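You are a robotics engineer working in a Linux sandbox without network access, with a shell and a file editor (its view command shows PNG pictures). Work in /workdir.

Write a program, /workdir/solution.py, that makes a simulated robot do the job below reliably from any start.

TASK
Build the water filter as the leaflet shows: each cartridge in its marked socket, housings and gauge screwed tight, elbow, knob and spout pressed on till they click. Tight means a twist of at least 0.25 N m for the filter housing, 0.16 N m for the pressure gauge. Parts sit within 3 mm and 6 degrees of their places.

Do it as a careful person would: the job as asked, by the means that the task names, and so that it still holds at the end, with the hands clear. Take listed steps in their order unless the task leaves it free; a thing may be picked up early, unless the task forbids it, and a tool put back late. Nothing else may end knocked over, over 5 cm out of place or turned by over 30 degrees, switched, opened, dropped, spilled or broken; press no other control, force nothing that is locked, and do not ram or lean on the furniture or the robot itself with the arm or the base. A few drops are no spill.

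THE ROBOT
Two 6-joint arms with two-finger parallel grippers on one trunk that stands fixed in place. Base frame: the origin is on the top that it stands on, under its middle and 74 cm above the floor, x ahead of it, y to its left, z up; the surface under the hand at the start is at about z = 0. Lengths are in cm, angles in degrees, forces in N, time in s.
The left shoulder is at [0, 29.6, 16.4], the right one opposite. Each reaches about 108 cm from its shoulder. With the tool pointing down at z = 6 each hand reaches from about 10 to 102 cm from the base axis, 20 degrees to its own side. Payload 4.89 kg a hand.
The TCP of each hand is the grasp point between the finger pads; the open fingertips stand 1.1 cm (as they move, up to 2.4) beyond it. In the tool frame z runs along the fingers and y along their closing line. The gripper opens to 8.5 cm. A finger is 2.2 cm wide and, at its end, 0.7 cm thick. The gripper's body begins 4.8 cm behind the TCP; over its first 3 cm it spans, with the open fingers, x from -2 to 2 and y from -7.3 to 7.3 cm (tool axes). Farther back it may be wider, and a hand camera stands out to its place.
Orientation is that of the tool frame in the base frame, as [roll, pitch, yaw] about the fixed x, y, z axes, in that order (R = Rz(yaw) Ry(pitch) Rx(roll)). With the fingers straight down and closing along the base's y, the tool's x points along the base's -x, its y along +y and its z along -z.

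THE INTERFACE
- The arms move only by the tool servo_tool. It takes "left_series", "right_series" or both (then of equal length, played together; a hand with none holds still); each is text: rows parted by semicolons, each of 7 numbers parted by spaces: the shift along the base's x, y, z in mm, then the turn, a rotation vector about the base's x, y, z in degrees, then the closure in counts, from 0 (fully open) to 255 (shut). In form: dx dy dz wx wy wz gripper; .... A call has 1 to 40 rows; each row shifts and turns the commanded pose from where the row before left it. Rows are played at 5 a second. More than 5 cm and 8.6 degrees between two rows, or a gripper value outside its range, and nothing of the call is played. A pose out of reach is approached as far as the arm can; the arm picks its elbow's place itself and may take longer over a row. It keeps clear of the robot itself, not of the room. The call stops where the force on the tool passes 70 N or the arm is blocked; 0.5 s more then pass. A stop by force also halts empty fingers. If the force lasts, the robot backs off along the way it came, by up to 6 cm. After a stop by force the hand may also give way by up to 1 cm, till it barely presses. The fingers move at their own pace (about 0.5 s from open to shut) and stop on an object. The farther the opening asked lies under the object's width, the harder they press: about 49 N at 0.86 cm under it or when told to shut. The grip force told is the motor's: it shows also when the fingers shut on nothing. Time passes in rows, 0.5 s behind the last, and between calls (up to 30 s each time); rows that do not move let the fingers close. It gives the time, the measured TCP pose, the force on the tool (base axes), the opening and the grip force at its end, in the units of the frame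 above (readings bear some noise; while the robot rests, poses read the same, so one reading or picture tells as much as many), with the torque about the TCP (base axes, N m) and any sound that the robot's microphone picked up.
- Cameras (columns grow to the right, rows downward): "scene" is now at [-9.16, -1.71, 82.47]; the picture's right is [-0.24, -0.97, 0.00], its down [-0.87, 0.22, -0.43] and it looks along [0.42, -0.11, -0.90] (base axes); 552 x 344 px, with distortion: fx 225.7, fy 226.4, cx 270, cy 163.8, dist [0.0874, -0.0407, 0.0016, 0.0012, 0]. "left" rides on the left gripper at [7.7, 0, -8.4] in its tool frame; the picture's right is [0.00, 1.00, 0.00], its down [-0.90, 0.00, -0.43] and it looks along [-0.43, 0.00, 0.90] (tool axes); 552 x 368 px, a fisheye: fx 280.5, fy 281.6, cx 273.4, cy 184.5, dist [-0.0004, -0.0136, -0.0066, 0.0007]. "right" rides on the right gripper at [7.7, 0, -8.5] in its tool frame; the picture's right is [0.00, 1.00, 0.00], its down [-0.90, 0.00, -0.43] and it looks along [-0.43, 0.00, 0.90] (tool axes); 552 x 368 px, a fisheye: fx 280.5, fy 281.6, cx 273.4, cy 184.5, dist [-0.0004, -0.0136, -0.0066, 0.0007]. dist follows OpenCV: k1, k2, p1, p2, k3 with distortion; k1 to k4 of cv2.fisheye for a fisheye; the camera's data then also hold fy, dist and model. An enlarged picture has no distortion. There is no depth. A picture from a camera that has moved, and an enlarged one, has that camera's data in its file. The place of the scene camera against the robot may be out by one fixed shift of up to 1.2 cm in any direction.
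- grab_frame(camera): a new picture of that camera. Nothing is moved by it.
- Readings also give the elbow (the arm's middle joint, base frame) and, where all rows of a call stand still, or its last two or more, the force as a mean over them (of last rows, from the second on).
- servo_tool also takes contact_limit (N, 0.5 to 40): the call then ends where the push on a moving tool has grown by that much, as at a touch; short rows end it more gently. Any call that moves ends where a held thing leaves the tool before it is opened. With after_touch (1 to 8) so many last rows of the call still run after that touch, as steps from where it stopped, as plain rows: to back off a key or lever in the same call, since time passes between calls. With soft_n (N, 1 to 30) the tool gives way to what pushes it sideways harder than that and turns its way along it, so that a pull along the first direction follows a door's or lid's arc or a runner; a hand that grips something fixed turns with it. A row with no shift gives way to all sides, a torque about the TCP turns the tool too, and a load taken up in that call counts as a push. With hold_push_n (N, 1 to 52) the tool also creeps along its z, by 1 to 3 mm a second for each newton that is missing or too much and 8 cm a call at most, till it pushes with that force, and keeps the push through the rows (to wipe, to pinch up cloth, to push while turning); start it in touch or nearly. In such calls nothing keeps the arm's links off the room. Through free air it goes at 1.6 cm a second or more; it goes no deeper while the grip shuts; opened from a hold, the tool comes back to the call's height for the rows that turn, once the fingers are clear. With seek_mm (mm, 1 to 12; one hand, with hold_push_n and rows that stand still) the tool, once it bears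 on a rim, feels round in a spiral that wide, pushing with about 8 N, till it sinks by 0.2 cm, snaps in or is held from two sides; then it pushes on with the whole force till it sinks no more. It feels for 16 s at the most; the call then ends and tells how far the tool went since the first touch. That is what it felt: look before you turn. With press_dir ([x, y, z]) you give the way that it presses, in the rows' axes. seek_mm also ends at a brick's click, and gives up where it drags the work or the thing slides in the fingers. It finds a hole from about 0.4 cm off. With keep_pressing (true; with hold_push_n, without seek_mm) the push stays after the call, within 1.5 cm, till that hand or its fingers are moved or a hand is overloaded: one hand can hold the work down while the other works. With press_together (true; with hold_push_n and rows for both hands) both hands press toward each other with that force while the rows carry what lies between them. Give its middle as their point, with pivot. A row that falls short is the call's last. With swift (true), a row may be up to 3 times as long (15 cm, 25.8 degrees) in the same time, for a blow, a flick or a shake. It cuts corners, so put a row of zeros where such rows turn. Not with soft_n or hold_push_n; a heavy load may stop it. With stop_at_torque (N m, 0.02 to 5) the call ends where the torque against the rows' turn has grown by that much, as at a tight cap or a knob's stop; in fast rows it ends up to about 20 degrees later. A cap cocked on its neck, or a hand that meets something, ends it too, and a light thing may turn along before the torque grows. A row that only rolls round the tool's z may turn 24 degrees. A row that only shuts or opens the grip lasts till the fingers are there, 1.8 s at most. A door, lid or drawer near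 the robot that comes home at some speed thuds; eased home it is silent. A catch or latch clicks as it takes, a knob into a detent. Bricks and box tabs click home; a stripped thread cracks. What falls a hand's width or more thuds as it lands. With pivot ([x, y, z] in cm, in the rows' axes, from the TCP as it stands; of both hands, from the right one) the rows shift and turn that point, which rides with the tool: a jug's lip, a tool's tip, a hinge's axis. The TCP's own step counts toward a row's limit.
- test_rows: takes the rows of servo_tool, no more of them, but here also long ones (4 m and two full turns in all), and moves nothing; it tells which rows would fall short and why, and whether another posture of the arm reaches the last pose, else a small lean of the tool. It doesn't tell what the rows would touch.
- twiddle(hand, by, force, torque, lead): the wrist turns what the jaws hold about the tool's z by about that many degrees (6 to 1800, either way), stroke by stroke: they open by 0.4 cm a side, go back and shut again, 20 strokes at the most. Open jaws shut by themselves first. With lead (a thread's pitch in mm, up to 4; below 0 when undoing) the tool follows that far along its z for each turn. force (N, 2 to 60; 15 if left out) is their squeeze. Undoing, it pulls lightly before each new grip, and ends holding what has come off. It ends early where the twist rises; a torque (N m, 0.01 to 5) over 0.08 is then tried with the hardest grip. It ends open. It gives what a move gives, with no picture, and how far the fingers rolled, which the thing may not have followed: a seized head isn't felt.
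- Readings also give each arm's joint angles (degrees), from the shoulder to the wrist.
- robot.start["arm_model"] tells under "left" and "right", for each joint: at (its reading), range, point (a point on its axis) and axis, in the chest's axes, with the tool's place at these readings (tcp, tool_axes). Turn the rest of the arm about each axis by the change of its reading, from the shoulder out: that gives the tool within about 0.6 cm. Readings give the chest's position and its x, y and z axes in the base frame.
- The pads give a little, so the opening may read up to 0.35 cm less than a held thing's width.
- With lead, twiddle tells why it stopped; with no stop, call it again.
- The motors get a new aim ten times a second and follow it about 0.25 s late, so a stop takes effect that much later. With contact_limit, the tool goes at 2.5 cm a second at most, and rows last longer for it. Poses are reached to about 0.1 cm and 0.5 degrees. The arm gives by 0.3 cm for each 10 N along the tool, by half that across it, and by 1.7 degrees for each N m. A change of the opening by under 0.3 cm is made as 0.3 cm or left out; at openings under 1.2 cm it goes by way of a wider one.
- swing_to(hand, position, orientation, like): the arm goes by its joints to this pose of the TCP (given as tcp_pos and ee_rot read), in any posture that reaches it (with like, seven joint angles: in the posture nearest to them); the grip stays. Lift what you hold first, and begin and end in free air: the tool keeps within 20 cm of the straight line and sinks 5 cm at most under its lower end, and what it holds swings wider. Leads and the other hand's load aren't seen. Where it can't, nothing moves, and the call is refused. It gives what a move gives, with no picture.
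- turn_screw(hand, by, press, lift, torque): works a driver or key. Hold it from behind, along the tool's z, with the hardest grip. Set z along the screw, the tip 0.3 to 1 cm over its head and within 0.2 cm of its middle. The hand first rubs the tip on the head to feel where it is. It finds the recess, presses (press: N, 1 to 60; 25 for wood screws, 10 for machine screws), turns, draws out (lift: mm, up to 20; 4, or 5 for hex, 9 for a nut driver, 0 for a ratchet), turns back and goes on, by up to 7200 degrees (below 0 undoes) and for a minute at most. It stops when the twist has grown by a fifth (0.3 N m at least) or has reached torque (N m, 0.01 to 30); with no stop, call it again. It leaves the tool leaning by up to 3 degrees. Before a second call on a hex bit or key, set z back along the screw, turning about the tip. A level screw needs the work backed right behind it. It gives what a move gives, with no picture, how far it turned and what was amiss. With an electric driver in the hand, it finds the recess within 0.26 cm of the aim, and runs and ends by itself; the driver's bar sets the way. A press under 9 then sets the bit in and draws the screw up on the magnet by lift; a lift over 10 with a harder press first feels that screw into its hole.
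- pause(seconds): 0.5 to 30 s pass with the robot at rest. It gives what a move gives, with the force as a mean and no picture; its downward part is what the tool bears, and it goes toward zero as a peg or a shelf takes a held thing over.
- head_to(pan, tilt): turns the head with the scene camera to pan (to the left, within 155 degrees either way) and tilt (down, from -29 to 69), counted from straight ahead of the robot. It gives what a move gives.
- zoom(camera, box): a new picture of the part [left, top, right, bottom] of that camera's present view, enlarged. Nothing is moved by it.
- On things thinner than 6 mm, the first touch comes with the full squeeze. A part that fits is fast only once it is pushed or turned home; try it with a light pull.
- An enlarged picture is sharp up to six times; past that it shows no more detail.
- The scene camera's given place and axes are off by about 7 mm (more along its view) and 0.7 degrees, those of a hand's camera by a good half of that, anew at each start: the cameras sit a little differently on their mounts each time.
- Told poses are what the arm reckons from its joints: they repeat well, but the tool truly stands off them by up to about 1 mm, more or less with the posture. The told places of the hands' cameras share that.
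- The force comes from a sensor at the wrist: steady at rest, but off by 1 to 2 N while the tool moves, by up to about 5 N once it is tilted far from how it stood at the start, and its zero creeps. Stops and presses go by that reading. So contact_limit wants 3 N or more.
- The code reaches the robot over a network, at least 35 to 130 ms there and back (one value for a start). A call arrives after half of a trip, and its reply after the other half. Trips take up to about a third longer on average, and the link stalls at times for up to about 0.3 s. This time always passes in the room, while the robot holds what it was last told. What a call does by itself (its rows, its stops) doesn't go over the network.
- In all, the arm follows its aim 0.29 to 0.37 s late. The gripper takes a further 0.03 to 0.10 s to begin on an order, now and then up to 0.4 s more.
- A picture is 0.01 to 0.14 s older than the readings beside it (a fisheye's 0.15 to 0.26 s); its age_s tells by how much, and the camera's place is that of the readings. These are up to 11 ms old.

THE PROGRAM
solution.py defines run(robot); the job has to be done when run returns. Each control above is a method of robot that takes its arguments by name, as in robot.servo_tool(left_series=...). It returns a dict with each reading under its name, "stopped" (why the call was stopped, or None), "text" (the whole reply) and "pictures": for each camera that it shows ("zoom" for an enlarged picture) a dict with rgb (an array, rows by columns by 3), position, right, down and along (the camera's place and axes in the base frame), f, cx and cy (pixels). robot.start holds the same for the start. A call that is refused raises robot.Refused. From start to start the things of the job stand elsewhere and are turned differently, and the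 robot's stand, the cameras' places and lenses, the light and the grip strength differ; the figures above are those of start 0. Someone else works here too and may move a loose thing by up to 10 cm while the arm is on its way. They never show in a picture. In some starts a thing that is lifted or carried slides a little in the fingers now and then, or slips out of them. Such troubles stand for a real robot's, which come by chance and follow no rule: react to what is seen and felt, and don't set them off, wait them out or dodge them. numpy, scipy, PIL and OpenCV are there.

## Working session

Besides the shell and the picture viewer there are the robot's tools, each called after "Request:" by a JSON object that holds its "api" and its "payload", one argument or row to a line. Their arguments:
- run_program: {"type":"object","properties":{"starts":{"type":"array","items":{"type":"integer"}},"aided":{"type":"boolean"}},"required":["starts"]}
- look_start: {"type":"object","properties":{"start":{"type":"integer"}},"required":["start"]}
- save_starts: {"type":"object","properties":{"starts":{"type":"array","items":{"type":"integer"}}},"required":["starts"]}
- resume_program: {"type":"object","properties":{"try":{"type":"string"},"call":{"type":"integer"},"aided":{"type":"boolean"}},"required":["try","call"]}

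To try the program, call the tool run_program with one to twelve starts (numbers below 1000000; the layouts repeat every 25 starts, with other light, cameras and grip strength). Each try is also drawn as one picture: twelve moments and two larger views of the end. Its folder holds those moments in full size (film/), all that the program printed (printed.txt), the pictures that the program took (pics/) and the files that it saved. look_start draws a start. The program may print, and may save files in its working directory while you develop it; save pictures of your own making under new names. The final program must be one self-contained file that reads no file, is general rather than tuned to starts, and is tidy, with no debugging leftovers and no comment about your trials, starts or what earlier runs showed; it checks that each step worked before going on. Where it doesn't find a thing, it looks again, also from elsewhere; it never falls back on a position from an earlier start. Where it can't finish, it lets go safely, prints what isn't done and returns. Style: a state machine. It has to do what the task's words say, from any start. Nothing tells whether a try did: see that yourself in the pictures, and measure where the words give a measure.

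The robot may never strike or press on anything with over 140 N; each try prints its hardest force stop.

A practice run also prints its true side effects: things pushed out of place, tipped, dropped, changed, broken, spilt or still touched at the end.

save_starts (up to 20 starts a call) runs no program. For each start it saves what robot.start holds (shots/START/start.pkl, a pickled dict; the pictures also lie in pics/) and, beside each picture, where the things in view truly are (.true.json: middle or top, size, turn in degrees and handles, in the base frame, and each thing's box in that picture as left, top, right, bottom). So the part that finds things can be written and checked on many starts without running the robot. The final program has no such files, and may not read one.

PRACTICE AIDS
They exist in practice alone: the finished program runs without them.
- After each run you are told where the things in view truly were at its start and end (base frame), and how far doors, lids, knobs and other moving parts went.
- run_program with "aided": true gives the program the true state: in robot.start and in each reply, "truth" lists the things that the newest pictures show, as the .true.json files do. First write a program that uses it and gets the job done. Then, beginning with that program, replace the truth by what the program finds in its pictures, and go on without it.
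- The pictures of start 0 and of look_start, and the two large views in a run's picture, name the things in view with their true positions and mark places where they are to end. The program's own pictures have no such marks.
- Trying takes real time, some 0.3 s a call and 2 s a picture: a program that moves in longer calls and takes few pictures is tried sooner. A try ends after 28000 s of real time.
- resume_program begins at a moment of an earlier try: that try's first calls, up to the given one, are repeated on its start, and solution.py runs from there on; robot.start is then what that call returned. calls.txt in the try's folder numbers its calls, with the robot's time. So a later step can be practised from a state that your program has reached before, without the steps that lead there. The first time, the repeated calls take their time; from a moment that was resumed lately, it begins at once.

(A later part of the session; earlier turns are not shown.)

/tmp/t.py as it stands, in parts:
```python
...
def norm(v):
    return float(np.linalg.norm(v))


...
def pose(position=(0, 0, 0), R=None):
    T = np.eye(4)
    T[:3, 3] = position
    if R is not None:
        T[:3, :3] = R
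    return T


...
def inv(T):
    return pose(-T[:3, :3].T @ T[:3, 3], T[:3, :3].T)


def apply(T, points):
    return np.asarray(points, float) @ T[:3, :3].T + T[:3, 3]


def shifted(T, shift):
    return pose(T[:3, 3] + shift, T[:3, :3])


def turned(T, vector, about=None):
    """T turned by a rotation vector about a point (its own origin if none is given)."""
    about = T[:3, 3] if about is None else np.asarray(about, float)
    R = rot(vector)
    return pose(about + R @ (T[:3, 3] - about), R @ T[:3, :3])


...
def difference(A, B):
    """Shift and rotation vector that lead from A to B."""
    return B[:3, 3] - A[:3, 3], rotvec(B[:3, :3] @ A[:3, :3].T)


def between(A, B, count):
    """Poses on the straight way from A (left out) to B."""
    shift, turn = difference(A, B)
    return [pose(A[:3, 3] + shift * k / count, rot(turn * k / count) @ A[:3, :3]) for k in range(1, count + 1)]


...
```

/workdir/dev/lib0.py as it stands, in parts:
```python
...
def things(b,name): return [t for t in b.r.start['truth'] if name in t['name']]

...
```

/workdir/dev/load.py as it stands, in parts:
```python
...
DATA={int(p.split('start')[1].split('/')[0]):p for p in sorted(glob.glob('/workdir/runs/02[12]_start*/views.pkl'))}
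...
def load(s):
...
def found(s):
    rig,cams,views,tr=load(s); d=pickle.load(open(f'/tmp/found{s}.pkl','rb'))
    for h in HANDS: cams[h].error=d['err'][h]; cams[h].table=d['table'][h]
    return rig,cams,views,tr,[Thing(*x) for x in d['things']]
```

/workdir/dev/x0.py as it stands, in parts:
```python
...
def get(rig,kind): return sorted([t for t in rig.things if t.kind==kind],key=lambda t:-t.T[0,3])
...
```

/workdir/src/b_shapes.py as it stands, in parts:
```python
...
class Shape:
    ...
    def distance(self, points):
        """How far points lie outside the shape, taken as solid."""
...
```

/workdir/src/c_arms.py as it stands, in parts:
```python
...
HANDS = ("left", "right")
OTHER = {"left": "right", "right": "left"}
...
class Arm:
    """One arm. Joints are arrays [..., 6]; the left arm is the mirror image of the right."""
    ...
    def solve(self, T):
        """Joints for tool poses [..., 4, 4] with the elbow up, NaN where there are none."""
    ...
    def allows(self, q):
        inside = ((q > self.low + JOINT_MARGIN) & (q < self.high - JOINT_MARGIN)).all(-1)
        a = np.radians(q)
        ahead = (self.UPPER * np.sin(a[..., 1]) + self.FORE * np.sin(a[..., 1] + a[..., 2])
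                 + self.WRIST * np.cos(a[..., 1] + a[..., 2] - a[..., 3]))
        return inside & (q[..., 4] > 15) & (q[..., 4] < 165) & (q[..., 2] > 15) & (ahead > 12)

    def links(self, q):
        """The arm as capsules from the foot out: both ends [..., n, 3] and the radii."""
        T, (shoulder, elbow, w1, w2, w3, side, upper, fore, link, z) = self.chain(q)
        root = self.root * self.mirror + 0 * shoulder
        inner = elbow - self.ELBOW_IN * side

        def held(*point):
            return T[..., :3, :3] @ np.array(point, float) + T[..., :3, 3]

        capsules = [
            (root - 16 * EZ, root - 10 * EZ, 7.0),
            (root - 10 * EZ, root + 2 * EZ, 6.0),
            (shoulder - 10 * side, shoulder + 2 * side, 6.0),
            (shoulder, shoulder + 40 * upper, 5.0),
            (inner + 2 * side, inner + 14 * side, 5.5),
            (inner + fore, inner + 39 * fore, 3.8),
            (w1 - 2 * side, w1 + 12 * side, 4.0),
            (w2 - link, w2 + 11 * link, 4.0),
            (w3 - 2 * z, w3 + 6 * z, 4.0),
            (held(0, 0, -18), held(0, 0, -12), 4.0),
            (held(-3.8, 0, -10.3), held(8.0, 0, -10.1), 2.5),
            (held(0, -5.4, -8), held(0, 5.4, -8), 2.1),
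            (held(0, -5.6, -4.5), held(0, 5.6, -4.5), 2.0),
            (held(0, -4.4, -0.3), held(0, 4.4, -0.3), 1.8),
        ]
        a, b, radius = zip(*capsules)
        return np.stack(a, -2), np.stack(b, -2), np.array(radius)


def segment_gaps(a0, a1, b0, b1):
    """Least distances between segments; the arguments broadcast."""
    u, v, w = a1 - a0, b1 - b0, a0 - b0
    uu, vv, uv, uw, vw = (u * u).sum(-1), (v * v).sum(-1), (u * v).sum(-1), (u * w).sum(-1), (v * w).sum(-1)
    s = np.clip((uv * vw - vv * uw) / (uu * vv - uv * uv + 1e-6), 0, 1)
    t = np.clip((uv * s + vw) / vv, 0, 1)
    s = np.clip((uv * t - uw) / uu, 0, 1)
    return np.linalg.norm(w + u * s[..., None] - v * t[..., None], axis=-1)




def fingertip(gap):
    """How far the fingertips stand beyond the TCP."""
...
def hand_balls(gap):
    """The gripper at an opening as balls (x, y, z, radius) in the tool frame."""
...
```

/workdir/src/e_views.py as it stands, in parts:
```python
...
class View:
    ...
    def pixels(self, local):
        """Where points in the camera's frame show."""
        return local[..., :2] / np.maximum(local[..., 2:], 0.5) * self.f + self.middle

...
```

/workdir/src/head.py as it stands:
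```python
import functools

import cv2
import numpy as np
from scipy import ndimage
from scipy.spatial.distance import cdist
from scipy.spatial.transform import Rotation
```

```bash
cd /workdir && cat dev/load.py dev/diag.py dev/mont.py; cat tab.py; python3 -c "
import json;d=json.load(open('shots/0/pics/000_scene.true.json'));print(json.dumps(d)[:3000])"; ls shots/0/pics
```

```text
import pickle,glob,sys,time
for f in ['/workdir/src/head.py']+sorted(glob.glob('/workdir/src/[a-g]_*.py')): exec(compile(open(f).read(),f,'exec'))
exec(open('/workdir/dev/x0.py').read())
class FakeRobot:
    def __init__(s,start): s.start=start
DATA={int(p.split('start')[1].split('/')[0]):p for p in sorted(glob.glob('/workdir/runs/02[12]_start*/views.pkl'))}
DATA.pop(2)
def load(s):
    d=pickle.load(open(DATA[s],'rb')); rig=Rig(FakeRobot(d['start'])); cams={h:Camera(rig,h) for h in HANDS}; views=[]; tr={}
    for t in d['start']['truth']: tr[(t['name'],tuple(t['centre']))]=t
    for x in d['views']:
        v=View.__new__(View); v.camera=cams[x['hand']]; v.rgb=cv2.imdecode(x['jpg'],-1); v.f=x['f']; v.middle=x['middle']; v.tools=x['tools']; v.gaps=x['gaps']; v.links=x['links']; v.told=x['told']; v.tag=x['tag']; v.p=x['p']; v.truth=x['truth']
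        if hasattr(v,'prepare'): v.prepare()
        views.append(v)
        if x['tag'] in('survey','cal'):
            for t in x['truth']: tr[(t['name'],tuple(t['centre']))]=t
    return rig,cams,views,list(tr.values())
def mont(ims,cols,size=400,name='/tmp/m.png'):
    ims=[cv2.resize(i if i.ndim==3 else np.dstack([i]*3),(size,size),interpolation=cv2.INTER_AREA if size<552 else cv2.INTER_CUBIC)[...,::-1] for i in ims]
    while len(ims)%cols: ims.append(ims[0]*0)
    cv2.imwrite(name,np.vstack([np.hstack(ims[i:i+cols]) for i in range(0,len(ims),cols)]))
def overlay(v,things,holder=None,crop=None):
    S=2; im=cv2.resize((255*(v.rgb/255.)**.8).astype(np.uint8),None,fx=S,fy=S,interpolation=cv2.INTER_CUBIC); us=[]
    for t in things:
        C=to_camera(v,holder)@t.T
        if apply(C,t.shape.centre)[2]<4: continue
        P,_,w=t.shape.edges(inv(C)[:3,3],200+20*t.shape.reach); X=apply(C,P); ok=v.shows(X)[2] if hasattr(v,'range') else np.ones(len(P),bool)
        for u,k,ww in zip((v.pixels(X)+.5)*S-.5,ok,w):
            if np.abs(u).max()<5000: cv2.circle(im,(int(round(u[0])),int(round(u[1]))),1,((255,0,0) if ww>.5 else (255,255,0)) if k else (0,255,255),-1)
        us.append(v.pixels(apply(C,t.shape.centre))*S); r=t.shape.reach*v.f/apply(C,t.shape.centre)[2]*S
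    if crop: r=int(r*crop); im=cv2.getRectSubPix(im,(2*r,2*r),tuple(map(float,us[0])))
    return im
def table_colour(cams,views):
    for h,c in cams.items():
        S=[]
        for v in views:
            if v.camera is c and v.tag=='survey':
                v.expect([]); G=np.array([[x,y,0.] for x in range(5,60,2) for y in range(-44,45,2)]); r,cc,ok=v.shows(apply(inv(v.T),G)); S.append(v.colours[r,cc][ok])
        c.table=np.median(np.vstack(S),0)
def calibrate(cams,views,base,verbose=True):
    out=[]
    for h,c in cams.items():
        sh=base.shape; V=[v for v in views if v.camera is c and v.tag in('cal','survey')]
        for v in V: v.expect([])
        V=[v for v in V if v.shows(apply(inv(v.T)@base.T,sh.skin))[2].mean()>.4]
        st=[fit(sh,search(sh,base.T[None],[v],1.2,[1.2,1.2,.8,0,0,2],1)[0],[v],[1,1,1,1,1,2],.3) for v in V]
        T=fit(sh,base.T,V,[9,9,.02,.05,.05,9],.2,calibrate=True,starts=st); out.append(T)
        if verbose: print('  ',h,c.error[:3,3].round(2),rotvec(c.error[:3,:3]).round(2),'base off',(T[:3,3]-base.T[:3,3]).round(2),difference(base.T,T)[1].round(2),[likeness(sh,T[None],[v],.05)[0].round(2).item() for v in V])
    return out
NAMES={v:k for k,v in KINDS.items()}
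SPOTS=np.mgrid[-10:72:.5,-80:80:.5].reshape(2,-1).T
ORDER=[('base',1),('leaflet',1),('board',1),('rest',1),('gasket',3),('housing',3),('mineral',1),('carbon',1),('sediment',1),('gauge',1),('knob',1),('elbow',1),('spout',1),('strainer',1)]
def prepared(s):
    rig,cams,views,tr=load(s); table_colour(cams,views); calibrate(cams,views,from_truth([t for t in tr if 'base' in t['name']][0]),False); return rig,cams,views,tr
def survey(s,only=None):
    rig,cams,views,tr=prepared(s); V=[v for v in views if v.tag=='survey']; things=[]; log=[]
    for kind,n in ORDER:
        t0=time.time()
        for v in V: v.expect(things)
        t1=time.time(); c=find(kind,V,SPOTS,things,n); got=[]; rej=[]
        for sc,T in c:
            th=Thing(kind,T); clash=any((o.distance(apply(T,th.shape.skin))<-.3).mean()>.1 for o in things)
            if clash: continue
            e=min([norm(np.array(t['centre'])-th.centre) for t in tr if t['name']==NAMES[kind]] or [-1])
            if len(got)<n: things.append(th); got.append('%.2f%s'%(sc,'' if e<.5 else '(%.1f)'%e))
            elif e>1.5 and min(norm(o.centre-th.centre) for o in things)>2: rej.append('%.2f'%sc)
        log.append('%s %s|%s %.0fs'%(kind[:4],' '.join(got),''.join(rej[:1]),time.time()-t0))
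    print(s,'; '.join(log),flush=True)
    pickle.dump(dict(things=[(t.kind,t.T) for t in things],err={h:c.error for h,c in cams.items()},table={h:c.table for h,c in cams.items()}),open(f'/tmp/found{s}.pkl','wb'))
    return rig,cams,views,tr,things
def found(s):
    rig,cams,views,tr=load(s); d=pickle.load(open(f'/tmp/found{s}.pkl','rb'))
    for h in HANDS: cams[h].error=d['err'][h]; cams[h].table=d['table'][h]
    return rig,cams,views,tr,[Thing(*x) for x in d['things']]
exec(open('/workdir/dev/load.py').read())
ims=[]
for a in sys.argv[1:]:
    s,kind=a.split(':'); rig,cams,views,tr,things=found(int(s)); V=[v for v in views if v.tag=='survey']
    k=[t.kind for t in things].index(kind); wrong=things[k]
    for v in V: v.expect(things[:k])
    c=np.array([t for t in tr if t['name']==NAMES[kind]][0]['centre']); sp=c[:2]+np.mgrid[-1:1.1:.5,-1:1.1:.5].reshape(2,-1).T
    sc,T=find(kind,V,sp,things[:k])[0]
    for th in (Thing(kind,T),wrong):
        L=[]
        for v in V:
            C=inv(v.T)@th.T
            if apply(C,th.shape.centre)[2]>4:
                P,_,w=th.shape.edges(inv(C)[:3,3],100); sh=v.shows(apply(C,P))[2]@w/w.sum()
                if sh>.1: L.append((round(sh,1).item(),likeness(th.shape,th.T[None],[v],.08)[0].round(2).item(),v))
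        print(a,th.centre.round(1),'%.2f'%likeness(th.shape,th.T[None],V,.08)[0],[x[:2] for x in L])
        L.sort(key=lambda x:-x[0]); ims.append(overlay(L[0][2],[th],crop=None if kind=='leaflet' else 2.5) if L else np.zeros((9,9,3),np.uint8))
mont(ims,6,300)
import cv2,numpy as np,sys,glob
# mont.py run cols height ids...
run=sys.argv[1]; cols=int(sys.argv[2]); H=int(sys.argv[3])
d=glob.glob(f'/workdir/runs/{int(run):03d}_*')[0]
ids=[]
for a in sys.argv[4:]:
    if '-' in a:
        x,y=a.split('-'); ids+=list(range(int(x),int(y)+1))
    else: ids.append(int(a))
ims=[]
for i in ids:
    for f in sorted(glob.glob(f'{d}/pics/{i:03d}_*.png')):
        im=cv2.imread(f); s=H/im.shape[0]
        im=cv2.resize(im,(int(im.shape[1]*s),H),interpolation=cv2.INTER_AREA if s<1 else cv2.INTER_CUBIC)
        cv2.putText(im,str(i),(3,15),0,.5,(0,255,255),1); ims.append(im)
rows=[np.hstack(ims[i:i+cols]) for i in range(0,len(ims),cols)]
W=max(r.shape[1] for r in rows)
cv2.imwrite('/tmp/m.png',np.vstack([np.pad(r,((0,0),(0,W-r.shape[1]),(0,0))) for r in rows]))
import json,pickle
for s in range(25):
    th={}
    for c in ['scene','left','right']:
        for t in json.load(open(f'shots/{s}/pics/000_{c}.true.json'))['things']:
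            th[(t['name'],tuple(t['centre']))]=t
    d=pickle.load(open(f'shots/{s}/start.pkl','rb'))
    print('==',s,d['left_tcp_pos'],d['right_tcp_pos'],d['head pan, tilt'],d['chest position'])
    for k in sorted(th):
        t=th[k]
        print('  ',t['name'],t['centre'],t['size'],t['yaw'],t['tilt'],t['foot_top_z'],{a:b for a,b in t.items() if a not in('name','centre','size','yaw','tilt','foot_top_z','box')} or '')
{"time_s": 0.0, "things": [{"name": "filter base", "centre": [41.3, -20.4, 2.7], "size": [27.0, 14.0, 5.3], "yaw": 81.0, "tilt": 0, "foot_top_z": [0.0, 5.3], "box": [253, 118, 320, 152]}, {"name": "rubber gasket", "centre": [28.7, 26.6, 1.8], "size": [5.9, 5.9, 0.5], "yaw": -91.0, "tilt": 0, "foot_top_z": [1.5, 2.0], "box": [167, 180, 184, 194]}, {"name": "sediment cartridge", "centre": [26.2, -17.9, 5.0], "size": [3.6, 3.6, 10.0], "yaw": -105.0, "tilt": 0, "foot_top_z": [0.0, 10.0], "box": [285, 153, 297, 173]}, {"name": "rubber gasket", "centre": [28.5, 18.1, 1.8], "size": [5.9, 5.9, 0.5], "yaw": -91.0, "tilt": 0, "foot_top_z": [1.5, 2.0], "box": [191, 175, 206, 190]}, {"name": "carbon cartridge", "centre": [47.5, 1.4, 5.0], "size": [3.6, 3.6, 10.0], "yaw": 156.0, "tilt": 0, "foot_top_z": [0.0, 10.0], "box": [225, 118, 238, 139]}, {"name": "rubber gasket", "centre": [28.4, 9.6, 1.8], "size": [5.9, 5.9, 0.5], "yaw": -91.0, "tilt": 0, "foot_top_z": [1.5, 2.0], "box": [213, 170, 229, 185]}, {"name": "mineral cartridge", "centre": [13.1, 11.3, 5.0], "size": [3.6, 3.6, 10.0], "yaw": -91.0, "tilt": 0, "foot_top_z": [0.0, 10.0], "box": [211, 206, 228, 223]}, {"name": "mesh strainer", "centre": [30.1, -8.5, 1.3], "size": [1.2, 1.2, 2.6], "yaw": -175.0, "tilt": 0, "foot_top_z": [0.0, 2.6]}, {"name": "filter housing", "centre": [41.2, -69.4, 2.9], "size": [5.9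, 5.9, 10.7], "yaw": -111.0, "tilt": 90, "foot_top_z": [-0.1, 5.9], "box": [400, 109, 410, 118]}, {"name": "filter housing", "centre": [36.5, -46.1, 2.9], "size": [5.9, 5.9, 10.7], "yaw": 141.0, "tilt": 90, "foot_top_z": [-0.1, 5.9], "box": [338, 116, 356, 136]}, {"name": "filter housing", "centre": [37.4, -58.4, 5.4], "size": [5.9, 5.9, 10.7], "yaw": -84.0, "tilt": 0, "foot_top_z": [0.0, 10.7]}, {"name": "inlet elbow", "centre": [24.9, -30.1, 0.9], "size": [3.6, 2.0, 3.0], "yaw": -172.0, "tilt": 90, "foot_top_z": [-0.3, 2.1], "box": [315, 160, 325, 169]}, {"name": "pressure gauge", "centre": [45.5, -39.4, 1.5], "size": [3.8, 3.8, 3.0], "yaw": 65.0, "tilt": 0, "foot_top_z": [0.0, 3.0], "box": [320, 113, 329, 122]}, {"name": "tap knob", "centre": [50.9, -57.6, 1.4], "size": [2.8, 2.8, 2.8], "yaw": 79.0, "tilt": 0, "foot_top_z": [0.0, 2.8], "box": [355, 97, 363, 106]}, {"name": "swan-neck spout", "centre": [50.4, -48.7, 0.7], "size": [5.9, 1.8, 9.9], "yaw": -18.0, "tilt": 94, "foot_top_z": [-0.6, 2.0], "box": [329, 101, 351, 112]}, {"name": "water filter leaflet", "centre": [67.7, -19.6, 13.3], "size": [42.0, 19.3, 26.5], "yaw": -89.0, "tilt": 0, "foot_top_z": [0.0, 26.5], "box": [213, 21, 319, 116]}]}
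000_left.json
000_left.png
000_left.true.json
000_right.json
000_right.png
000_right.true.json
000_scene.json
000_scene.png
000_scene.true.json
```

View /workdir/start0/pics/000_scene.png

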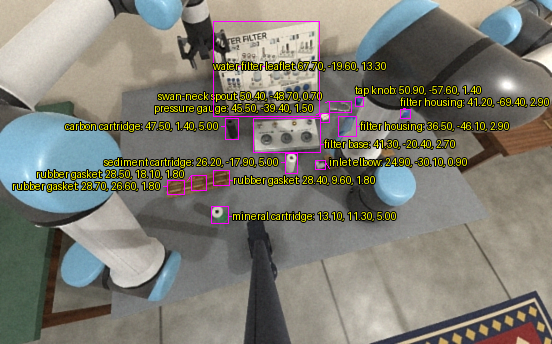

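```bash
cd /workdir && python3 - <<'E'
import json,pickle,numpy as np
S={'filter base':'B','rubber gasket':'g','sediment cartridge':'se','carbon cartridge':'ca','mineral cartridge':'mi','filter housing':'H','mesh strainer':'st','inlet elbow':'el','pressure gauge':'ga','tap knob':'kn','swan-neck spout':'sp','water filter leaflet':'L','gasket rest':'R','fittings board':'bd'}
for s in range(25):
    th={}
    for c in ['scene','left','right']:
        for t in json.load(open(f'shots/{s}/pics/000_{c}.true.json'))['things']:
            th[(t['name'],tuple(t['centre']))]=t
    d=pickle.load(open(f'shots/{s}/start.pkl','rb'))
    o=[]
    for k in sorted(th):
        t=th[k]; n=S.get(t['name'],t['name'])
        if n in('g','L'): continue
        o.append('%s%s(%d,%d%s)'%(n,'~' if t['tilt']>45 else '',t['centre'][0],t['centre'][1],',%d'%t['yaw'] if n=='B' else ''))
    print(s,[int(d[h+'_joint angles'][0]) for h in('left','right')],' '.join(o))
E
```

```text
0 [25, -70] ca(47,1) B(41,-20,81) H~(36,-46) H(37,-58) H~(41,-69) el~(24,-30) st(30,-8) mi(13,11) ga(45,-39) se(26,-17) sp~(50,-48) kn(50,-57)
1 [0, 43] ca(40,46) B(35,16,-10) H~(8,-16) H~(20,-29) H~(52,-17) el~(50,0) st(36,-7) mi(15,24) ga(11,8) se(38,30) sp~(40,-37) kn(35,-18)
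2 [-20, -44] ca(0,31) B(26,1,5) H~(32,-23) H~(38,-49) H~(47,-31) el~(45,-1) st(27,-44) mi(46,32) ga(14,-27) se(17,47) sp~(2,-27) kn(9,-11)
3 [7, 11] ca(24,12) B(22,-1,168) H~(31,-36) H~(44,-6) H~(45,-27) el~(19,-30) st(25,-15) mi(39,17) ga(11,-16) se(34,39) sp~(39,-19) kn(30,-21)
4 [18, -11] ca(33,11) B(35,-6,-90) H~(37,-31) H~(45,-40) H~(50,-7) el~(26,-44) st(17,-26) mi(23,-1) ga(19,-16) se(51,7) sp~(8,-21) kn(30,-24)
5 [-11, 10] ca(34,55) B(43,11,83) H~(12,-25) H~(16,-10) H~(31,-51) el~(47,-34) st(51,-13) mi(23,7) ga(30,-2) se(19,13) sp~(35,-33) kn(40,-23)
6 [-4, 8] ca(38,36) B(34,3,-134) H~(36,-47) H~(44,-31) H~(46,-21) el~(17,-32) mi(57,44) ga(15,-1) se(36,47) sp~(31,-25)
7 [-2, 10] ca(28,26) B(34,7,98) H~(18,-6) H~(42,-20) H~(56,-27) el~(11,-3) st(35,-14) mi(42,29) ga(4,-20) se(29,38) sp~(25,-21) kn(31,-56)
8 [9, -1] ca(43,32) B(32,-3,-88) H~(42,-27) H~(48,-48) H~(59,-32) el~(45,-11) st(42,-17) mi(37,18) ga(15,-13) se(17,-3) sp~(24,-59) kn(38,-41)
9 [7, -15] ca(34,22) B(28,-6,-160) H~(39,-26) H~(55,-47) H~(56,-33) el~(40,-42) st(18,-49) mi(33,12) ga(32,-22) se(33,44) sp~(38,-37) kn(48,-46)
10 [31, -23] ca(51,24) B(31,-6,-89) H~(17,-20) H~(38,-29) H~(44,-40) el~(19,-44) st(45,-10) mi(44,5) ga(23,-59) se(17,-3) sp~(7,-15) kn(32,-49)
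11 [17, 0] ca(33,45) B(30,-6,-91) H~(3,-26) H~(12,-4) H~(19,-60) el~(30,-34) st(37,-24) mi(52,28) ga(28,-28) se(11,20) sp~(41,-36) kn(34,-55)
12 [17, -23] ca(44,18) B(35,-3,-178) H~(8,-12) H~(33,-27) H~(46,-40) el~(28,-51) st(43,-27) mi(36,22) ga(18,-37) se(54,35) sp~(14,-19) kn(48,-17)
13 [21, 0] ca(23,21) B(35,-4,-90) H~(40,-43) H~(40,-28) R(32,25) el~(31,-34) st(19,-12) mi(47,-13) ga(22,-4) se(47,8) sp~(24,-24) kn(43,-55)
14 [34, -75] ca(38,15) B(29,-17,-90) H~(27,-67) H~(36,-52) H~(43,-30) el~(15,-26) st(28,-39) mi(25,2) ga(2,-63) se(25,17) sp~(46,-43) kn(-3,-27)
15 [16, -18] ca(45,29) B(40,-5,-96) H~(34,-56) H~(46,-25) H~(49,-41) el~(38,-25) st(30,-42) mi(19,16) ga(34,-41) se(19,-4) sp~(23,-18) kn(23,-58)
16 [-2, 13] ca(24,49) B(34,9,-91) H~(34,-37) H~(41,-13) H~(55,-31) el~(20,4) st(44,-23) mi(30,28) ga(29,-12) se(7,14) sp~(20,-53) kn(5,-19)
17 [-17, 28] ca(35,30) B(35,13,-90) H~(18,10) H~(39,-15) H~(52,-23) bd(25,-17) el~(14,3) mi(48,15) ga(16,-26) se(50,36) sp~(43,-6) kn(32,-22)
18 [20, -13] ca(22,15) B(28,-11,-91) H~(30,-30) H~(42,-26) H~(43,-53) el~(16,-16) st(22,-49) mi(35,12) ga(44,-36) se(21,23) sp~(29,-43) kn(1,-24)
19 [-2, 14] ca(50,40) B(34,2,-93) H~(34,-20) H~(45,-27) H~(48,11) el~(50,-9) st(18,-20) mi(35,36) ga(12,-27) se(21,-6) sp~(35,-33) kn(46,-17)
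20 [22, 0] ca(39,24) B(29,-6,5) H~(11,-27) H~(25,-61) H~(55,-41) el~(50,-16) st(48,-4) mi(12,21) ga(41,-26) se(43,8) sp~(33,-36) kn(42,-51)
21 [6, 3] ca(47,33) B(30,-5,-79) H~(41,-44) H~(48,-28) H~(49,-5) el~(16,-27) st(42,-27) mi(37,30) ga(10,-11) se(46,9) sp~(31,-56) kn(26,-28)
22 [16, -21] ca(39,17) B(36,-5,-91) H~(21,-6) H~(39,-42) H~(52,-37) R(24,21) mi(48,3) ga(32,-26) se(11,0) sp~(25,-61) kn(49,-18)
23 [-6, 18] ca(28,42) B(23,1,169) H~(33,-25) H~(41,-44) H~(49,-25) R(31,25) el~(16,-31) mi(50,34) ga(44,-14) se(50,12) sp~(27,-54) kn(25,-12)
24 [-81, 23] ca(25,56) B(28,8,-88) H~(37,-18) H~(47,-32) H~(51,-19) el~(42,7) st(27,-19) mi(40,41) ga(34,-30) se(41,17) sp~(3,-24) kn(13,-3)
```

```bash
cd /workdir && python3 - <<'E'
import pickle,numpy as np
d=pickle.load(open('shots/0/start.pkl','rb'))
print(d['arm_model']['right']['range'], d['arm_model']['left']['range'])
for s in range(25):
    d=pickle.load(open(f'shots/{s}/start.pkl','rb'))
    print(s,d['left_tcp_pos'],d['right_tcp_pos'],d['head pan, tilt'])
E
ls runs
```

```text
[[-170.0, 170.0], [-95.0, 112.0], [0.0, 0.0], [2.0, 164.0], [-66.0, 273.0], [-170.0, 170.0], [-175.0, 175.0]] [[-170.0, 170.0], [-95.0, 112.0], [0.0, 0.0], [2.0, 164.0], [-66.0, 273.0], [-170.0, 170.0], [-175.0, 175.0]]
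0 [55.96, 3.19, 30.74] [32.37, -75.96, 24.9] [-14.0, 64.2]
1 [65.33, 28.24, 27.21] [38.26, 6.8, 29.9] [6.6, 64.6]
2 [61.77, 48.46, 27.17] [42.98, -59.64, 37.13] [0.1, 68.1]
3 [51.47, 22.35, 33.44] [52.85, -18.68, 32.24] [5.3, 66.1]
4 [54.89, 11.8, 28.64] [59.01, -38.85, 26.74] [-0.9, 65.2]
5 [50.39, 37.29, 33.38] [60.76, -17.95, 30.54] [6.6, 65.6]
6 [59.85, 32.85, 30.43] [62.76, -19.58, 28.84] [-8.4, 58.3]
7 [65.03, 31.13, 29.38] [52.56, -19.51, 30.02] [-10.7, 63.3]
8 [61.04, 18.96, 25.19] [57.64, -29.63, 34.54] [-15.8, 61.7]
9 [62.39, 21.1, 30.11] [53.42, -41.28, 34.59] [-4.4, 61.1]
10 [47.45, 0.51, 28.8] [60.7, -51.09, 34.08] [-9.6, 66.0]
11 [63.97, 9.88, 29.12] [65.32, -28.21, 27.17] [-8.0, 66.3]
12 [64.02, 9.33, 26.91] [56.3, -49.5, 30.7] [-5.8, 65.1]
13 [55.56, 7.65, 31.76] [65.34, -28.19, 27.17] [-2.6, 62.1]
14 [47.46, -2.34, 28.79] [28.79, -76.47, 33.41] [-35.7, 67.2]
15 [58.99, 12.8, 25.84] [46.3, -41.51, 30.47] [-8.3, 61.5]
16 [47.08, 30.59, 35.12] [59.66, -15.4, 30.0] [-4.4, 64.0]
17 [53.02, 42.99, 30.91] [47.36, -3.87, 29.53] [24.1, 64.6]
18 [55.25, 9.67, 27.61] [54.72, -39.52, 30.46] [-12.4, 65.6]
19 [46.93, 30.61, 34.93] [53.65, -16.34, 28.17] [-2.6, 65.4]
20 [55.73, 6.38, 31.06] [65.28, -28.23, 27.18] [-23.6, 58.5]
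21 [56.83, 22.58, 30.62] [61.86, -25.06, 33.51] [-13.6, 63.0]
22 [54.29, 14.04, 25.1] [61.32, -49.27, 32.2] [-13.0, 62.9]
23 [51.44, 33.9, 28.79] [54.83, -11.79, 28.53] [-3.5, 63.8]
24 [24.75, 76.0, 28.18] [55.8, -5.99, 25.34] [6.7, 65.8]
002_start1
004_start2
005_start2
006_start20
007_start20
008_start4
009_start9
010_start14
011_start4
012_start9
013_start9
014_start9
015_start9
016_start14
017_start9
018_start0
019_start0
020_start0
021_start0
022_start1
022_start12
022_start13
022_start14
022_start18
022_start2
022_start20
022_start21
022_start3
022_start7
022_start9
```

```bash
cd /workdir && export OMP_NUM_THREADS=1 OPENBLAS_NUM_THREADS=1 && cat > /tmp/marks.py <<'E'
exec(open('/workdir/dev/load.py').read())
ims=[]
for s in DATA:
    try: rig,cams,views,tr,things=found(s)
    except Exception as e: print(s,e); continue
    b=things[0]; v=[v for v in views if v.tag=='cal'][0]
    G=np.mgrid[9:-9:200j,-16:16:360j]; P=np.stack([G[1],G[0],0*G[0]+3],-1)
    u=v.pixels(apply(inv(v.T)@b.T,P)).astype(np.float32); ims.append(cv2.remap(v.rgb,u,None,cv2.INTER_CUBIC))
ims.append(ims[0]*0)
cv2.imwrite('/tmp/m.png',np.vstack([np.hstack(ims[i:i+3]) for i in range(0,12,3)])[...,::-1])
E
python3 /tmp/marks.py; ls /tmp/found*
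```

```text
/tmp/found0.pkl
/tmp/found1.pkl
/tmp/found12.pkl
/tmp/found13.pkl
/tmp/found14.pkl
/tmp/found18.pkl
/tmp/found20.pkl
/tmp/found21.pkl
/tmp/found3.pkl
/tmp/found7.pkl
/tmp/found9.pkl
```

View /tmp/m.png

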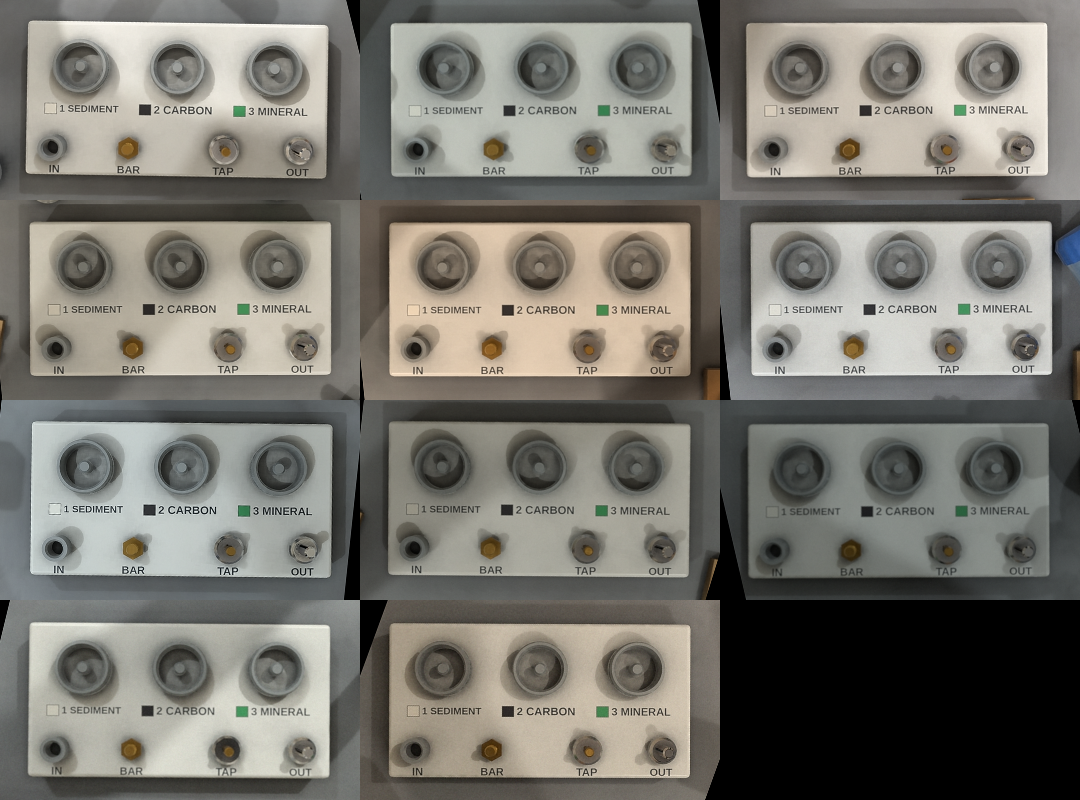

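```bash
cd /workdir && cp -r src /tmp/src_ctx3 && cat > src/d_motion.py <<'E'


# ----------------------------------------------------------------------------
# Moving: the controls in terms of poses, and paths that keep clear of everything
# ----------------------------------------------------------------------------
OPEN = 8.5
TRAVEL_FLOOR = 9.5  # nothing of a travelling hand or its load comes within TRAVEL_ROOM of this height
TRAVEL_ROOM = 2.0
PARKS = np.array([[swing, -5.0, 90.0, 85.0, 90.0, 0.0] for swing in (-70, -115, -162)])
POLE = (np.array([[0, 0, 1], [-10, 0, 11], [0.9, 0, 11], [-9, 0, 83]], float),
        np.array([[0, 0, 7], [6, 0, 11], [-12.2, 0, 76.4], [-9, 0, 84]], float), np.array([5.5, 3.2, 2.2, 9.0]))
SELF_PAIRS = np.array([(i, j) for j, first in enumerate((5, 5, 5, 6, 9, 9, 10)) for i in range(first, 14)]).T
ARMS_APART = np.full((14, 14), 3.0)
ARMS_APART[9:, 9:], ARMS_APART[10:, 10:] = 0.0, -99.0  # the grippers are kept apart by their finer model
SWINGS = np.arange(-170.0, 171.0)
JOINT_WEIGHTS = np.array([1, 1, 0.8, 0.5, 0.4, 0.25])


class Setback(Exception):
    """A step didn't come out as it should."""


def moved(poses, shifts):
    """Each of the poses with its shift; the arguments broadcast."""
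    poses = poses + np.zeros(np.shape(shifts)[:-1] + (4, 4))
    poses[..., :3, 3] += shifts
    return poses


class Rig:
    """The robot with its latest readings, what it holds and what stands round it."""

    def __init__(self, robot):
        self.robot = robot
        self.readings = dict(robot.start)
        self.arms = {hand: Arm(hand, robot.start) for hand in HANDS}
        self.closure = {hand: 0 for hand in HANDS}
        self.load = {hand: None for hand in HANDS}  # the thing held and its pose in the tool frame
        self.things = []
        self.floor = TRAVEL_FLOOR
        self.clicks = 0
        self.random = np.random.default_rng(1)

    # --- readings ---
    def note(self, reply):
        self.readings.update(reply)
        self.clicks += any(line.startswith("heard") and ("snap" in line or "click" in line) for line in reply["text"].splitlines())
        return reply

    def tool(self, hand):
        turn = Rotation.from_euler("xyz", self.readings[hand + "_ee_rot"], degrees=True)
        return pose(self.readings[hand + "_tcp_pos"], turn.as_matrix())

    def joints(self, hand):
        return np.delete(np.array(self.readings[hand + "_joint angles"], float), 2)

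    def gap(self, hand):
        return self.readings[hand + "_finger_gap"]

    def force(self, hand):
        return np.array(self.readings[hand + "_force"], float)

    def torque(self, hand):
        return np.array(self.readings[hand + "_ft_torque"], float)

    # --- plain moves ---
    def hold(self, hand, thing):
        """Takes note that the thing, as it is now, is in the hand."""
        self.load[hand] = thing, inv(self.tool(hand)) @ thing.T

    def play(self, hand, poses, **options):
        """Runs through the poses; an opening among them is taken up on the way. Gives the last reply."""
        for first in range(0, len(poses), 40):
            rows, last = [], self.tool(hand)
            for T in poses[first:first + 40]:
                if np.ndim(T) == 0:
                    self.closure[hand], T = int(np.clip(round(255 * (1 - T / OPEN)), 0, 255)), last
                shift, turn = difference(last, T)
                rows.append(" ".join(f"{value:.3f}" for value in (*shift * 10, *turn)) + f" {self.closure[hand]}")
                last = T
            reply = self.note(self.robot.servo_tool(**{hand + "_series": ";".join(rows)}, **options))
            if self.load[hand]:
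                thing, in_hand = self.load[hand]
                thing.T = self.tool(hand) @ in_hand
                if "left the tool" in (reply["stopped"] or ""):
                    self.load[hand] = None
                    raise Setback(f"the {thing.kind} slipped out of the {hand} hand")
            if reply["stopped"] or "out of reach" in reply["text"]:
                break
        return reply

    def line(self, hand, goal, step=2.0, **options):
        """Moves straight to a pose, by so many cm a row."""
        shift, turn = difference(self.tool(hand), goal)
        count = int(max(norm(shift) / step, norm(turn) / 8)) + 1
        return self.play(hand, between(self.tool(hand), goal, count), **options)

    def stand(self, hand, count=1, **options):
        return self.play(hand, [self.tool(hand)] * count, **options)

    def jaws(self, hand, gap):
        return self.play(hand, [gap])

    def short_of(self, hand, goal):
        return norm(difference(self.tool(hand), goal)[0])

    def settle(self, hand, goal):
        """Works off what is left of the way to a pose in free air."""
        for _ in range(3):
            shift, turn = difference(self.tool(hand), goal)
            if norm(shift) < 0.04 and norm(turn) < 0.3:
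                return
            self.line(hand, goal)
        if self.short_of(hand, goal) > 0.3:
            raise Setback(f"the {hand} hand can't get to where it is to be")

    def feel(self, hand, goal, step=0.5, limit=5.0):
        """Moves straight to a pose, but stops at a touch. Tells whether there was one."""
        return bool(self.line(hand, goal, step, contact_limit=limit)["stopped"])

    def ease(self, hand, unloaded):
        """Takes the strain out of the arm, so that it doesn't spring when it lets go."""
        for _ in range(3):
            T, strain = self.tool(hand), self.force(hand) - unloaded
            if norm(strain) < 2.5:
                break
            give = 0.015 * (strain + T[:3, 2] * (strain @ T[:3, 2]))
            self.play(hand, [turned(shifted(T, give), self.torque(hand) * 1.2)])

    # --- room to move ---
    def balls(self, gap, load):
        balls = hand_balls(round(gap, 1))
        if load:
            skin = apply(load[1], load[0].shape.skin)
            balls = np.vstack([balls, np.column_stack([skin, np.full(len(skin), 0.1)])])
        return balls

    def standing(self, skip=()):
        """The things that are in no hand."""
        held = [load[0] for load in self.load.values() if load]
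        return [thing for thing in self.things if thing not in skip and thing not in held]

    def room_for(self, points, radii, skip=(), floor=0.0):
        """The least gap between sets of balls [m, n, 3] and the things or the table."""
        gaps = points[..., 2] - floor - radii
        radii = np.broadcast_to(radii, gaps.shape)
        for thing in self.standing(skip):
            near = np.linalg.norm(points - thing.centre, axis=-1) - radii < thing.shape.reach + 3
            if near.any():
                gaps[near] = np.minimum(gaps[near], thing.distance(points[near]) - radii[near])
        return gaps.min(-1)

    def swing(self, hand):
        """The range of the first joint over which the shoulder's housing meets none of the things."""
        arm, now = self.arms[hand], self.joints(hand)[0]
        gaps = np.full(len(SWINGS), 9.0)
        for thing in self.standing():
            gaps = np.minimum(gaps, arm.shoulder_gaps(SWINGS, thing))
        blocked = SWINGS[gaps < min(0.5, np.interp(now, SWINGS, gaps) - 0.1)]
        return max([-180, *blocked[blocked < now]]), min([180, *blocked[blocked > now]])

    def parks(self, hand):
        """Joints at which the arm is out of the way, from near to far."""
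        parks = PARKS.copy()
        parks[:, 0] = np.maximum(parks[:, 0], self.swing(hand)[0] + 1)
        return parks

    def aside(self, hand):
        """The joints of the other arm once it has made all the way it can."""
        return self.joints(OTHER[hand]) if self.load[OTHER[hand]] else self.parks(OTHER[hand])[-1]

    def arm_is_clear(self, hand, Q, other):
        """Whether the arm's links keep off the robot, the table and the things at joints Q [m, 6]."""
        arm, (low, high) = self.arms[hand], self.swing(hand)
        a, b, r = arm.links(Q)
        i, j = SELF_PAIRS
        clear = arm.allows(Q) & (Q[:, 0] > low) & (Q[:, 0] < high)
        clear &= (segment_gaps(a[:, i], b[:, i], a[:, j], b[:, j]) - r[i] - r[j] > 3.7).all(1)
        clear &= (segment_gaps(a[:, 3:, None], b[:, 3:, None], POLE[0], POLE[1]) - r[3:, None] - POLE[2] > 2).all((1, 2))
        c, d, _ = self.arms[OTHER[hand]].links(other)
        clear &= (segment_gaps(a[:, :, None], b[:, :, None], c[:, None], d[:, None]) - r[:, None] - r > ARMS_APART).all((1, 2))
        shares = np.linspace(0, 1, 7)[:, None, None, None]
        points = (a[:, 3:9] + shares * (b - a)[:, 3:9]).transpose(1, 0, 2, 3).reshape(len(Q), -1, 3)
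        radii = np.tile(r[3:9], 7)
        clear &= self.room_for(points[:, 1:], radii[1:]) > 2
        ahead = b[..., 0] + np.maximum(b[..., 2] - 52, 0)  # a wall stands ahead, with a shelf high up
        return clear & (np.abs(b[..., 1]).max(1) < 105) & (ahead.max(1) < 72) & (b[..., 0].min(1) > -60)

    def room(self, hand, Q, gap=None, load="held", skip=(), floor=0.0, other=None):
        """How far the hand with its load stays off everything at joints Q [m, 6]; -inf where the arm can't be.

        The other arm counts as it stands, or at the joints given."""
        Q = np.atleast_2d(Q)
        other = np.broadcast_to(self.joints(OTHER[hand]) if other is None else other, Q.shape)
        load = self.load[hand] if isinstance(load, str) else load
        room = np.full(len(Q), -np.inf)
        good = np.flatnonzero(np.isfinite(Q + other).all(1))
        if len(good):
            good = good[self.arm_is_clear(hand, Q[good], other[good])]
        if len(good):
            mine = self.balls(self.gap(hand) if gap is None else gap, load)
            T = self.arms[hand].tool(Q[good])
            points = mine[:, :3] @ T[:, :3, :3].transpose(0, 2, 1) + T[:, None, :3, 3]
            room[good] = self.room_for(points, mine[:, 3], (*skip, load and load[0]), floor)
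            their_load = self.load[OTHER[hand]]
            theirs = self.balls(self.gap(OTHER[hand]), their_load if their_load and their_load[0] not in skip else None)
            for k, spots, their_tool in zip(good, points, self.arms[OTHER[hand]].tool(other[good])):
                if norm(spots.mean(0) - their_tool[:3, 3]) < 32:
                    gaps = cdist(spots, apply(their_tool, theirs[:, :3])) - mine[:, 3:] - theirs[:, 3]
                    room[k] = min(room[k], gaps.min())
        return room

    # --- free paths ---
    def joint_path(self, hand, goal):
        """Corners of a clear path in joint space from the present joints, or None."""
        start = self.joints(hand)
        ends = np.array([start, goal])
        at_ends = self.room(hand, ends)
        needed, floor = min(TRAVEL_ROOM, at_ends.clip(0.4).min() - 0.2), self.floor
        while floor > 0 and (self.room(hand, ends, floor=floor) < np.minimum(needed, at_ends)).any():
            floor -= 1.0

        def free(a, b):
            """The share of the way from a to b that is clear."""
            shares = np.linspace(0, 1, int(np.abs((b - a) * JOINT_WEIGHTS).max() / 1.5) + 2)[1:]
            Q = a + shares[:, None] * (b - a)
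            bad = (self.room(hand, Q, floor=max(floor, 0)) < needed) & (np.abs(Q - start).max(1) > 2.5)
            return 1.0 if not bad.any() else max(0.0, shares[bad.argmax()] - 2 * shares[0])

        def branch(tree, k):
            return [] if k is None else branch(tree, tree[k][1]) + [tree[k][0]]

        def grow(tree, toward, most):
            k = int(np.argmin([norm((q - toward) * JOINT_WEIGHTS) for q, _ in tree]))
            q = tree[k][0]
            toward = q + (toward - q) * min(1.0, most / (np.abs(toward - q).max() + 1e-9))
            share = free(q, toward)
            if share > 0.1:
                tree.append((q + share * (toward - q), k))
            return share

        if free(start, goal) == 1:
            return [start, goal]
        trees = [(start, None)], [(goal, None)]
        for attempt in range(200):
            mine, theirs = trees[::1 if attempt % 2 else -1]
            share = self.random.random()
            aim = start + share * (goal - start) + self.random.normal(size=6) * (12 + attempt / 5) - [0, 12, 15, 27, 0, 0]
            if grow(mine, aim, 40) > 0.1 and grow(theirs, mine[-1][0], 999) == 1:
                path = branch(trees[0], len(trees[0]) - 1) + branch(trees[1], len(trees[1]) - 1)[::-1][1:]
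                short = [path[0]]
                while len(path) > 1:
                    path = path[next(k for k in range(len(path) - 1, 0, -1) if k == 1 or free(path[0], path[k]) == 1):]
                    short.append(path[0])
                return short
        return None

    def path_poses(self, hand, corners):
        """Rows along a joint path, gentle at each corner."""
        poses = []
        for a, b in zip(corners, corners[1:]):
            T = self.arms[hand].tool(np.linspace(a, b, 61))
            steps = [max(norm(shift) / 4.2, norm(turn) / 7.5) for shift, turn in map(difference, T, T[1:])]
            length = np.concatenate([[0], np.cumsum(np.maximum(steps, np.abs(b - a).max() / 600))])
            count = int(length[-1]) + 1
            marks = np.append(np.linspace(0, length[-1], 2 * count + 1)[1::2], length[-1])
            poses += list(self.arms[hand].tool(a + np.interp(marks, length, np.linspace(0, 1, 61))[:, None] * (b - a)))
        return poses

    def make_way(self, hand, Q, farther=0):
        """Parks the other arm as far out as it takes for this one to stand at all the joints Q."""
        if not self.load[OTHER[hand]]:
            parks = self.parks(OTHER[hand])
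            wanted = np.minimum(self.room(hand, Q, other=parks[-1]), TRAVEL_ROOM) - 0.01
            if farther or (self.room(hand, Q) < wanted).any():
                good = [park for park in parks[farther:] if (self.room(hand, Q, other=park) >= wanted).all()]
                self.travel(OTHER[hand], good[0], polite=True)

    def travel(self, hand, goal, polite=False):
        """Takes the hand to a pose, or the arm to six joint angles, by a clear path."""
        target = goal if goal.ndim == 2 else self.arms[hand].tool(goal)
        joints = self.arms[hand].solve(target)
        if not self.room(hand, joints, other=self.aside(hand))[0] > 0:
            raise Setback(f"the {hand} hand has no room where it is to go")
        for attempt in range(3):
            if np.abs(joints - self.joints(hand)).max() < 0.3:
                return
            if not polite:
                self.make_way(hand, joints, attempt)
            corners = self.joint_path(hand, joints) if self.room(hand, joints)[0] > 0 else None
            if corners:
                reply = self.play(hand, self.path_poses(hand, corners)[:-1] + [target])
                if reply["stopped"]:
                    raise Setback(f"the {hand} hand was stopped on its way: {reply['stopped']}")
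                if self.short_of(hand, target) < 0.5:
                    return
        raise Setback(f"the {hand} arm finds no way")

    def lane(self, hand, T, away, other):
        """Poses on a straight line out from T, up to where the hand is free to travel."""
        poses = moved(T, np.arange(0, 24, 1.0)[:, None] * away)
        Q = self.arms[hand].solve(poses)
        room = self.room(hand, Q, floor=self.floor, other=other)
        possible = np.isfinite(room) & (np.abs(Q[:, 5] - Q[0, 5]) < 90)
        count = int(np.cumprod(possible[1:]).sum()) + 1
        free = np.flatnonzero(room[:count] > TRAVEL_ROOM + 0.3)
        return poses[:free[0] + 1 if len(free) else count]

    def approach(self, hand, T, away):
        """Travels to the outer end of the lane that leads to a pose, with the other arm clear of all of it."""
        poses = self.lane(hand, T, away, self.aside(hand))
        self.make_way(hand, self.arms[hand].solve(poses))
        self.travel(hand, poses[-1])

    def withdraw(self, hand, away, least=0.0):
        """Leaves by a straight line, till the hand is free to travel."""
        start = shifted(self.tool(hand), least * away)
        goal = self.lane(hand, start, away, self.aside(hand))[-1]
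        self.make_way(hand, self.arms[hand].solve(np.array(between(self.tool(hand), goal, 4))))
        self.line(hand, goal, 1.5)
E
python3 - <<'E'
import re
p='/workdir/src/c_arms.py'; s=open(p).read()
s=s.replace('''    def links(self, q):''','''    def shoulder_gaps(self, swings, thing):
        """How far the shoulder's housing, which sweeps low round the arm's foot, stays off a thing."""
        if norm((thing.centre * self.mirror - self.root)[:2]) > 23 + thing.shape.reach:
            return 9.0
        x, y, z = (apply(thing.T, thing.shape.skin) * self.mirror - self.root).T
        cos, sin = np.cos(np.radians(swings))[:, None], np.sin(np.radians(swings))[:, None]
        ahead, side = x * cos + y * sin, y * cos - x * sin
        return np.maximum(np.hypot(ahead, z) - 7.5, np.abs(side - 10.3) - 10.3).min(1)

    def links(self, q):''')
s=s.replace('''axis=-1)




def fingertip''','''axis=-1)


def fingertip''')
open(p,'w').write(s)
E
grep -rh "heard" runs/*/printed.txt | cut -c1-400 | head -5; grep -rh "left the tool" runs/*/printed.txt | cut -c1-600 | head -3; cat runs/018_start0/calls.txt | sed -n '1,12p' | cut -c1-250; ls runs/018_start0
```

```text
push 35 foot 3.69 t 306.9 [46.19, -16.98, 7.31] [180.0, 0.2, 170.8] F [-11.3, -3.1, 30.9] T [-0.09, 0.12, 0.04] gap 2.75 47.1 ['heard: snap']
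   t 20.2 [35.31, -1.61, 14.86] [180.0, 0.0, -152.7] F [-0.4, 0.6, -0.2] T [-0.08, -0.04, 0.03] gap 0.0 41.8 ['stopped in row 12 (right hand): the held thing left the tool; the commanded pose is now the measured one']
FAIL Setback('the right hand was stopped on its way: stopped in row 12 (right hand): the held thing left the tool; the commanded pose is now the measured one') [832, 711]
1 5.3 s servo_tool
2 8.9 s servo_tool
3 16.3 s servo_tool
4 17.6 s servo_tool
5 20.6 s servo_tool
6 21.7 s servo_tool
7 23.8 s servo_tool
8 23.9 s grab_frame
9 27.8 s servo_tool
10 29.2 s servo_tool
11 31.8 s servo_tool
12 32.9 s servo_tool
calls.txt
film
film.png
pics
printed.txt
solution.py
```

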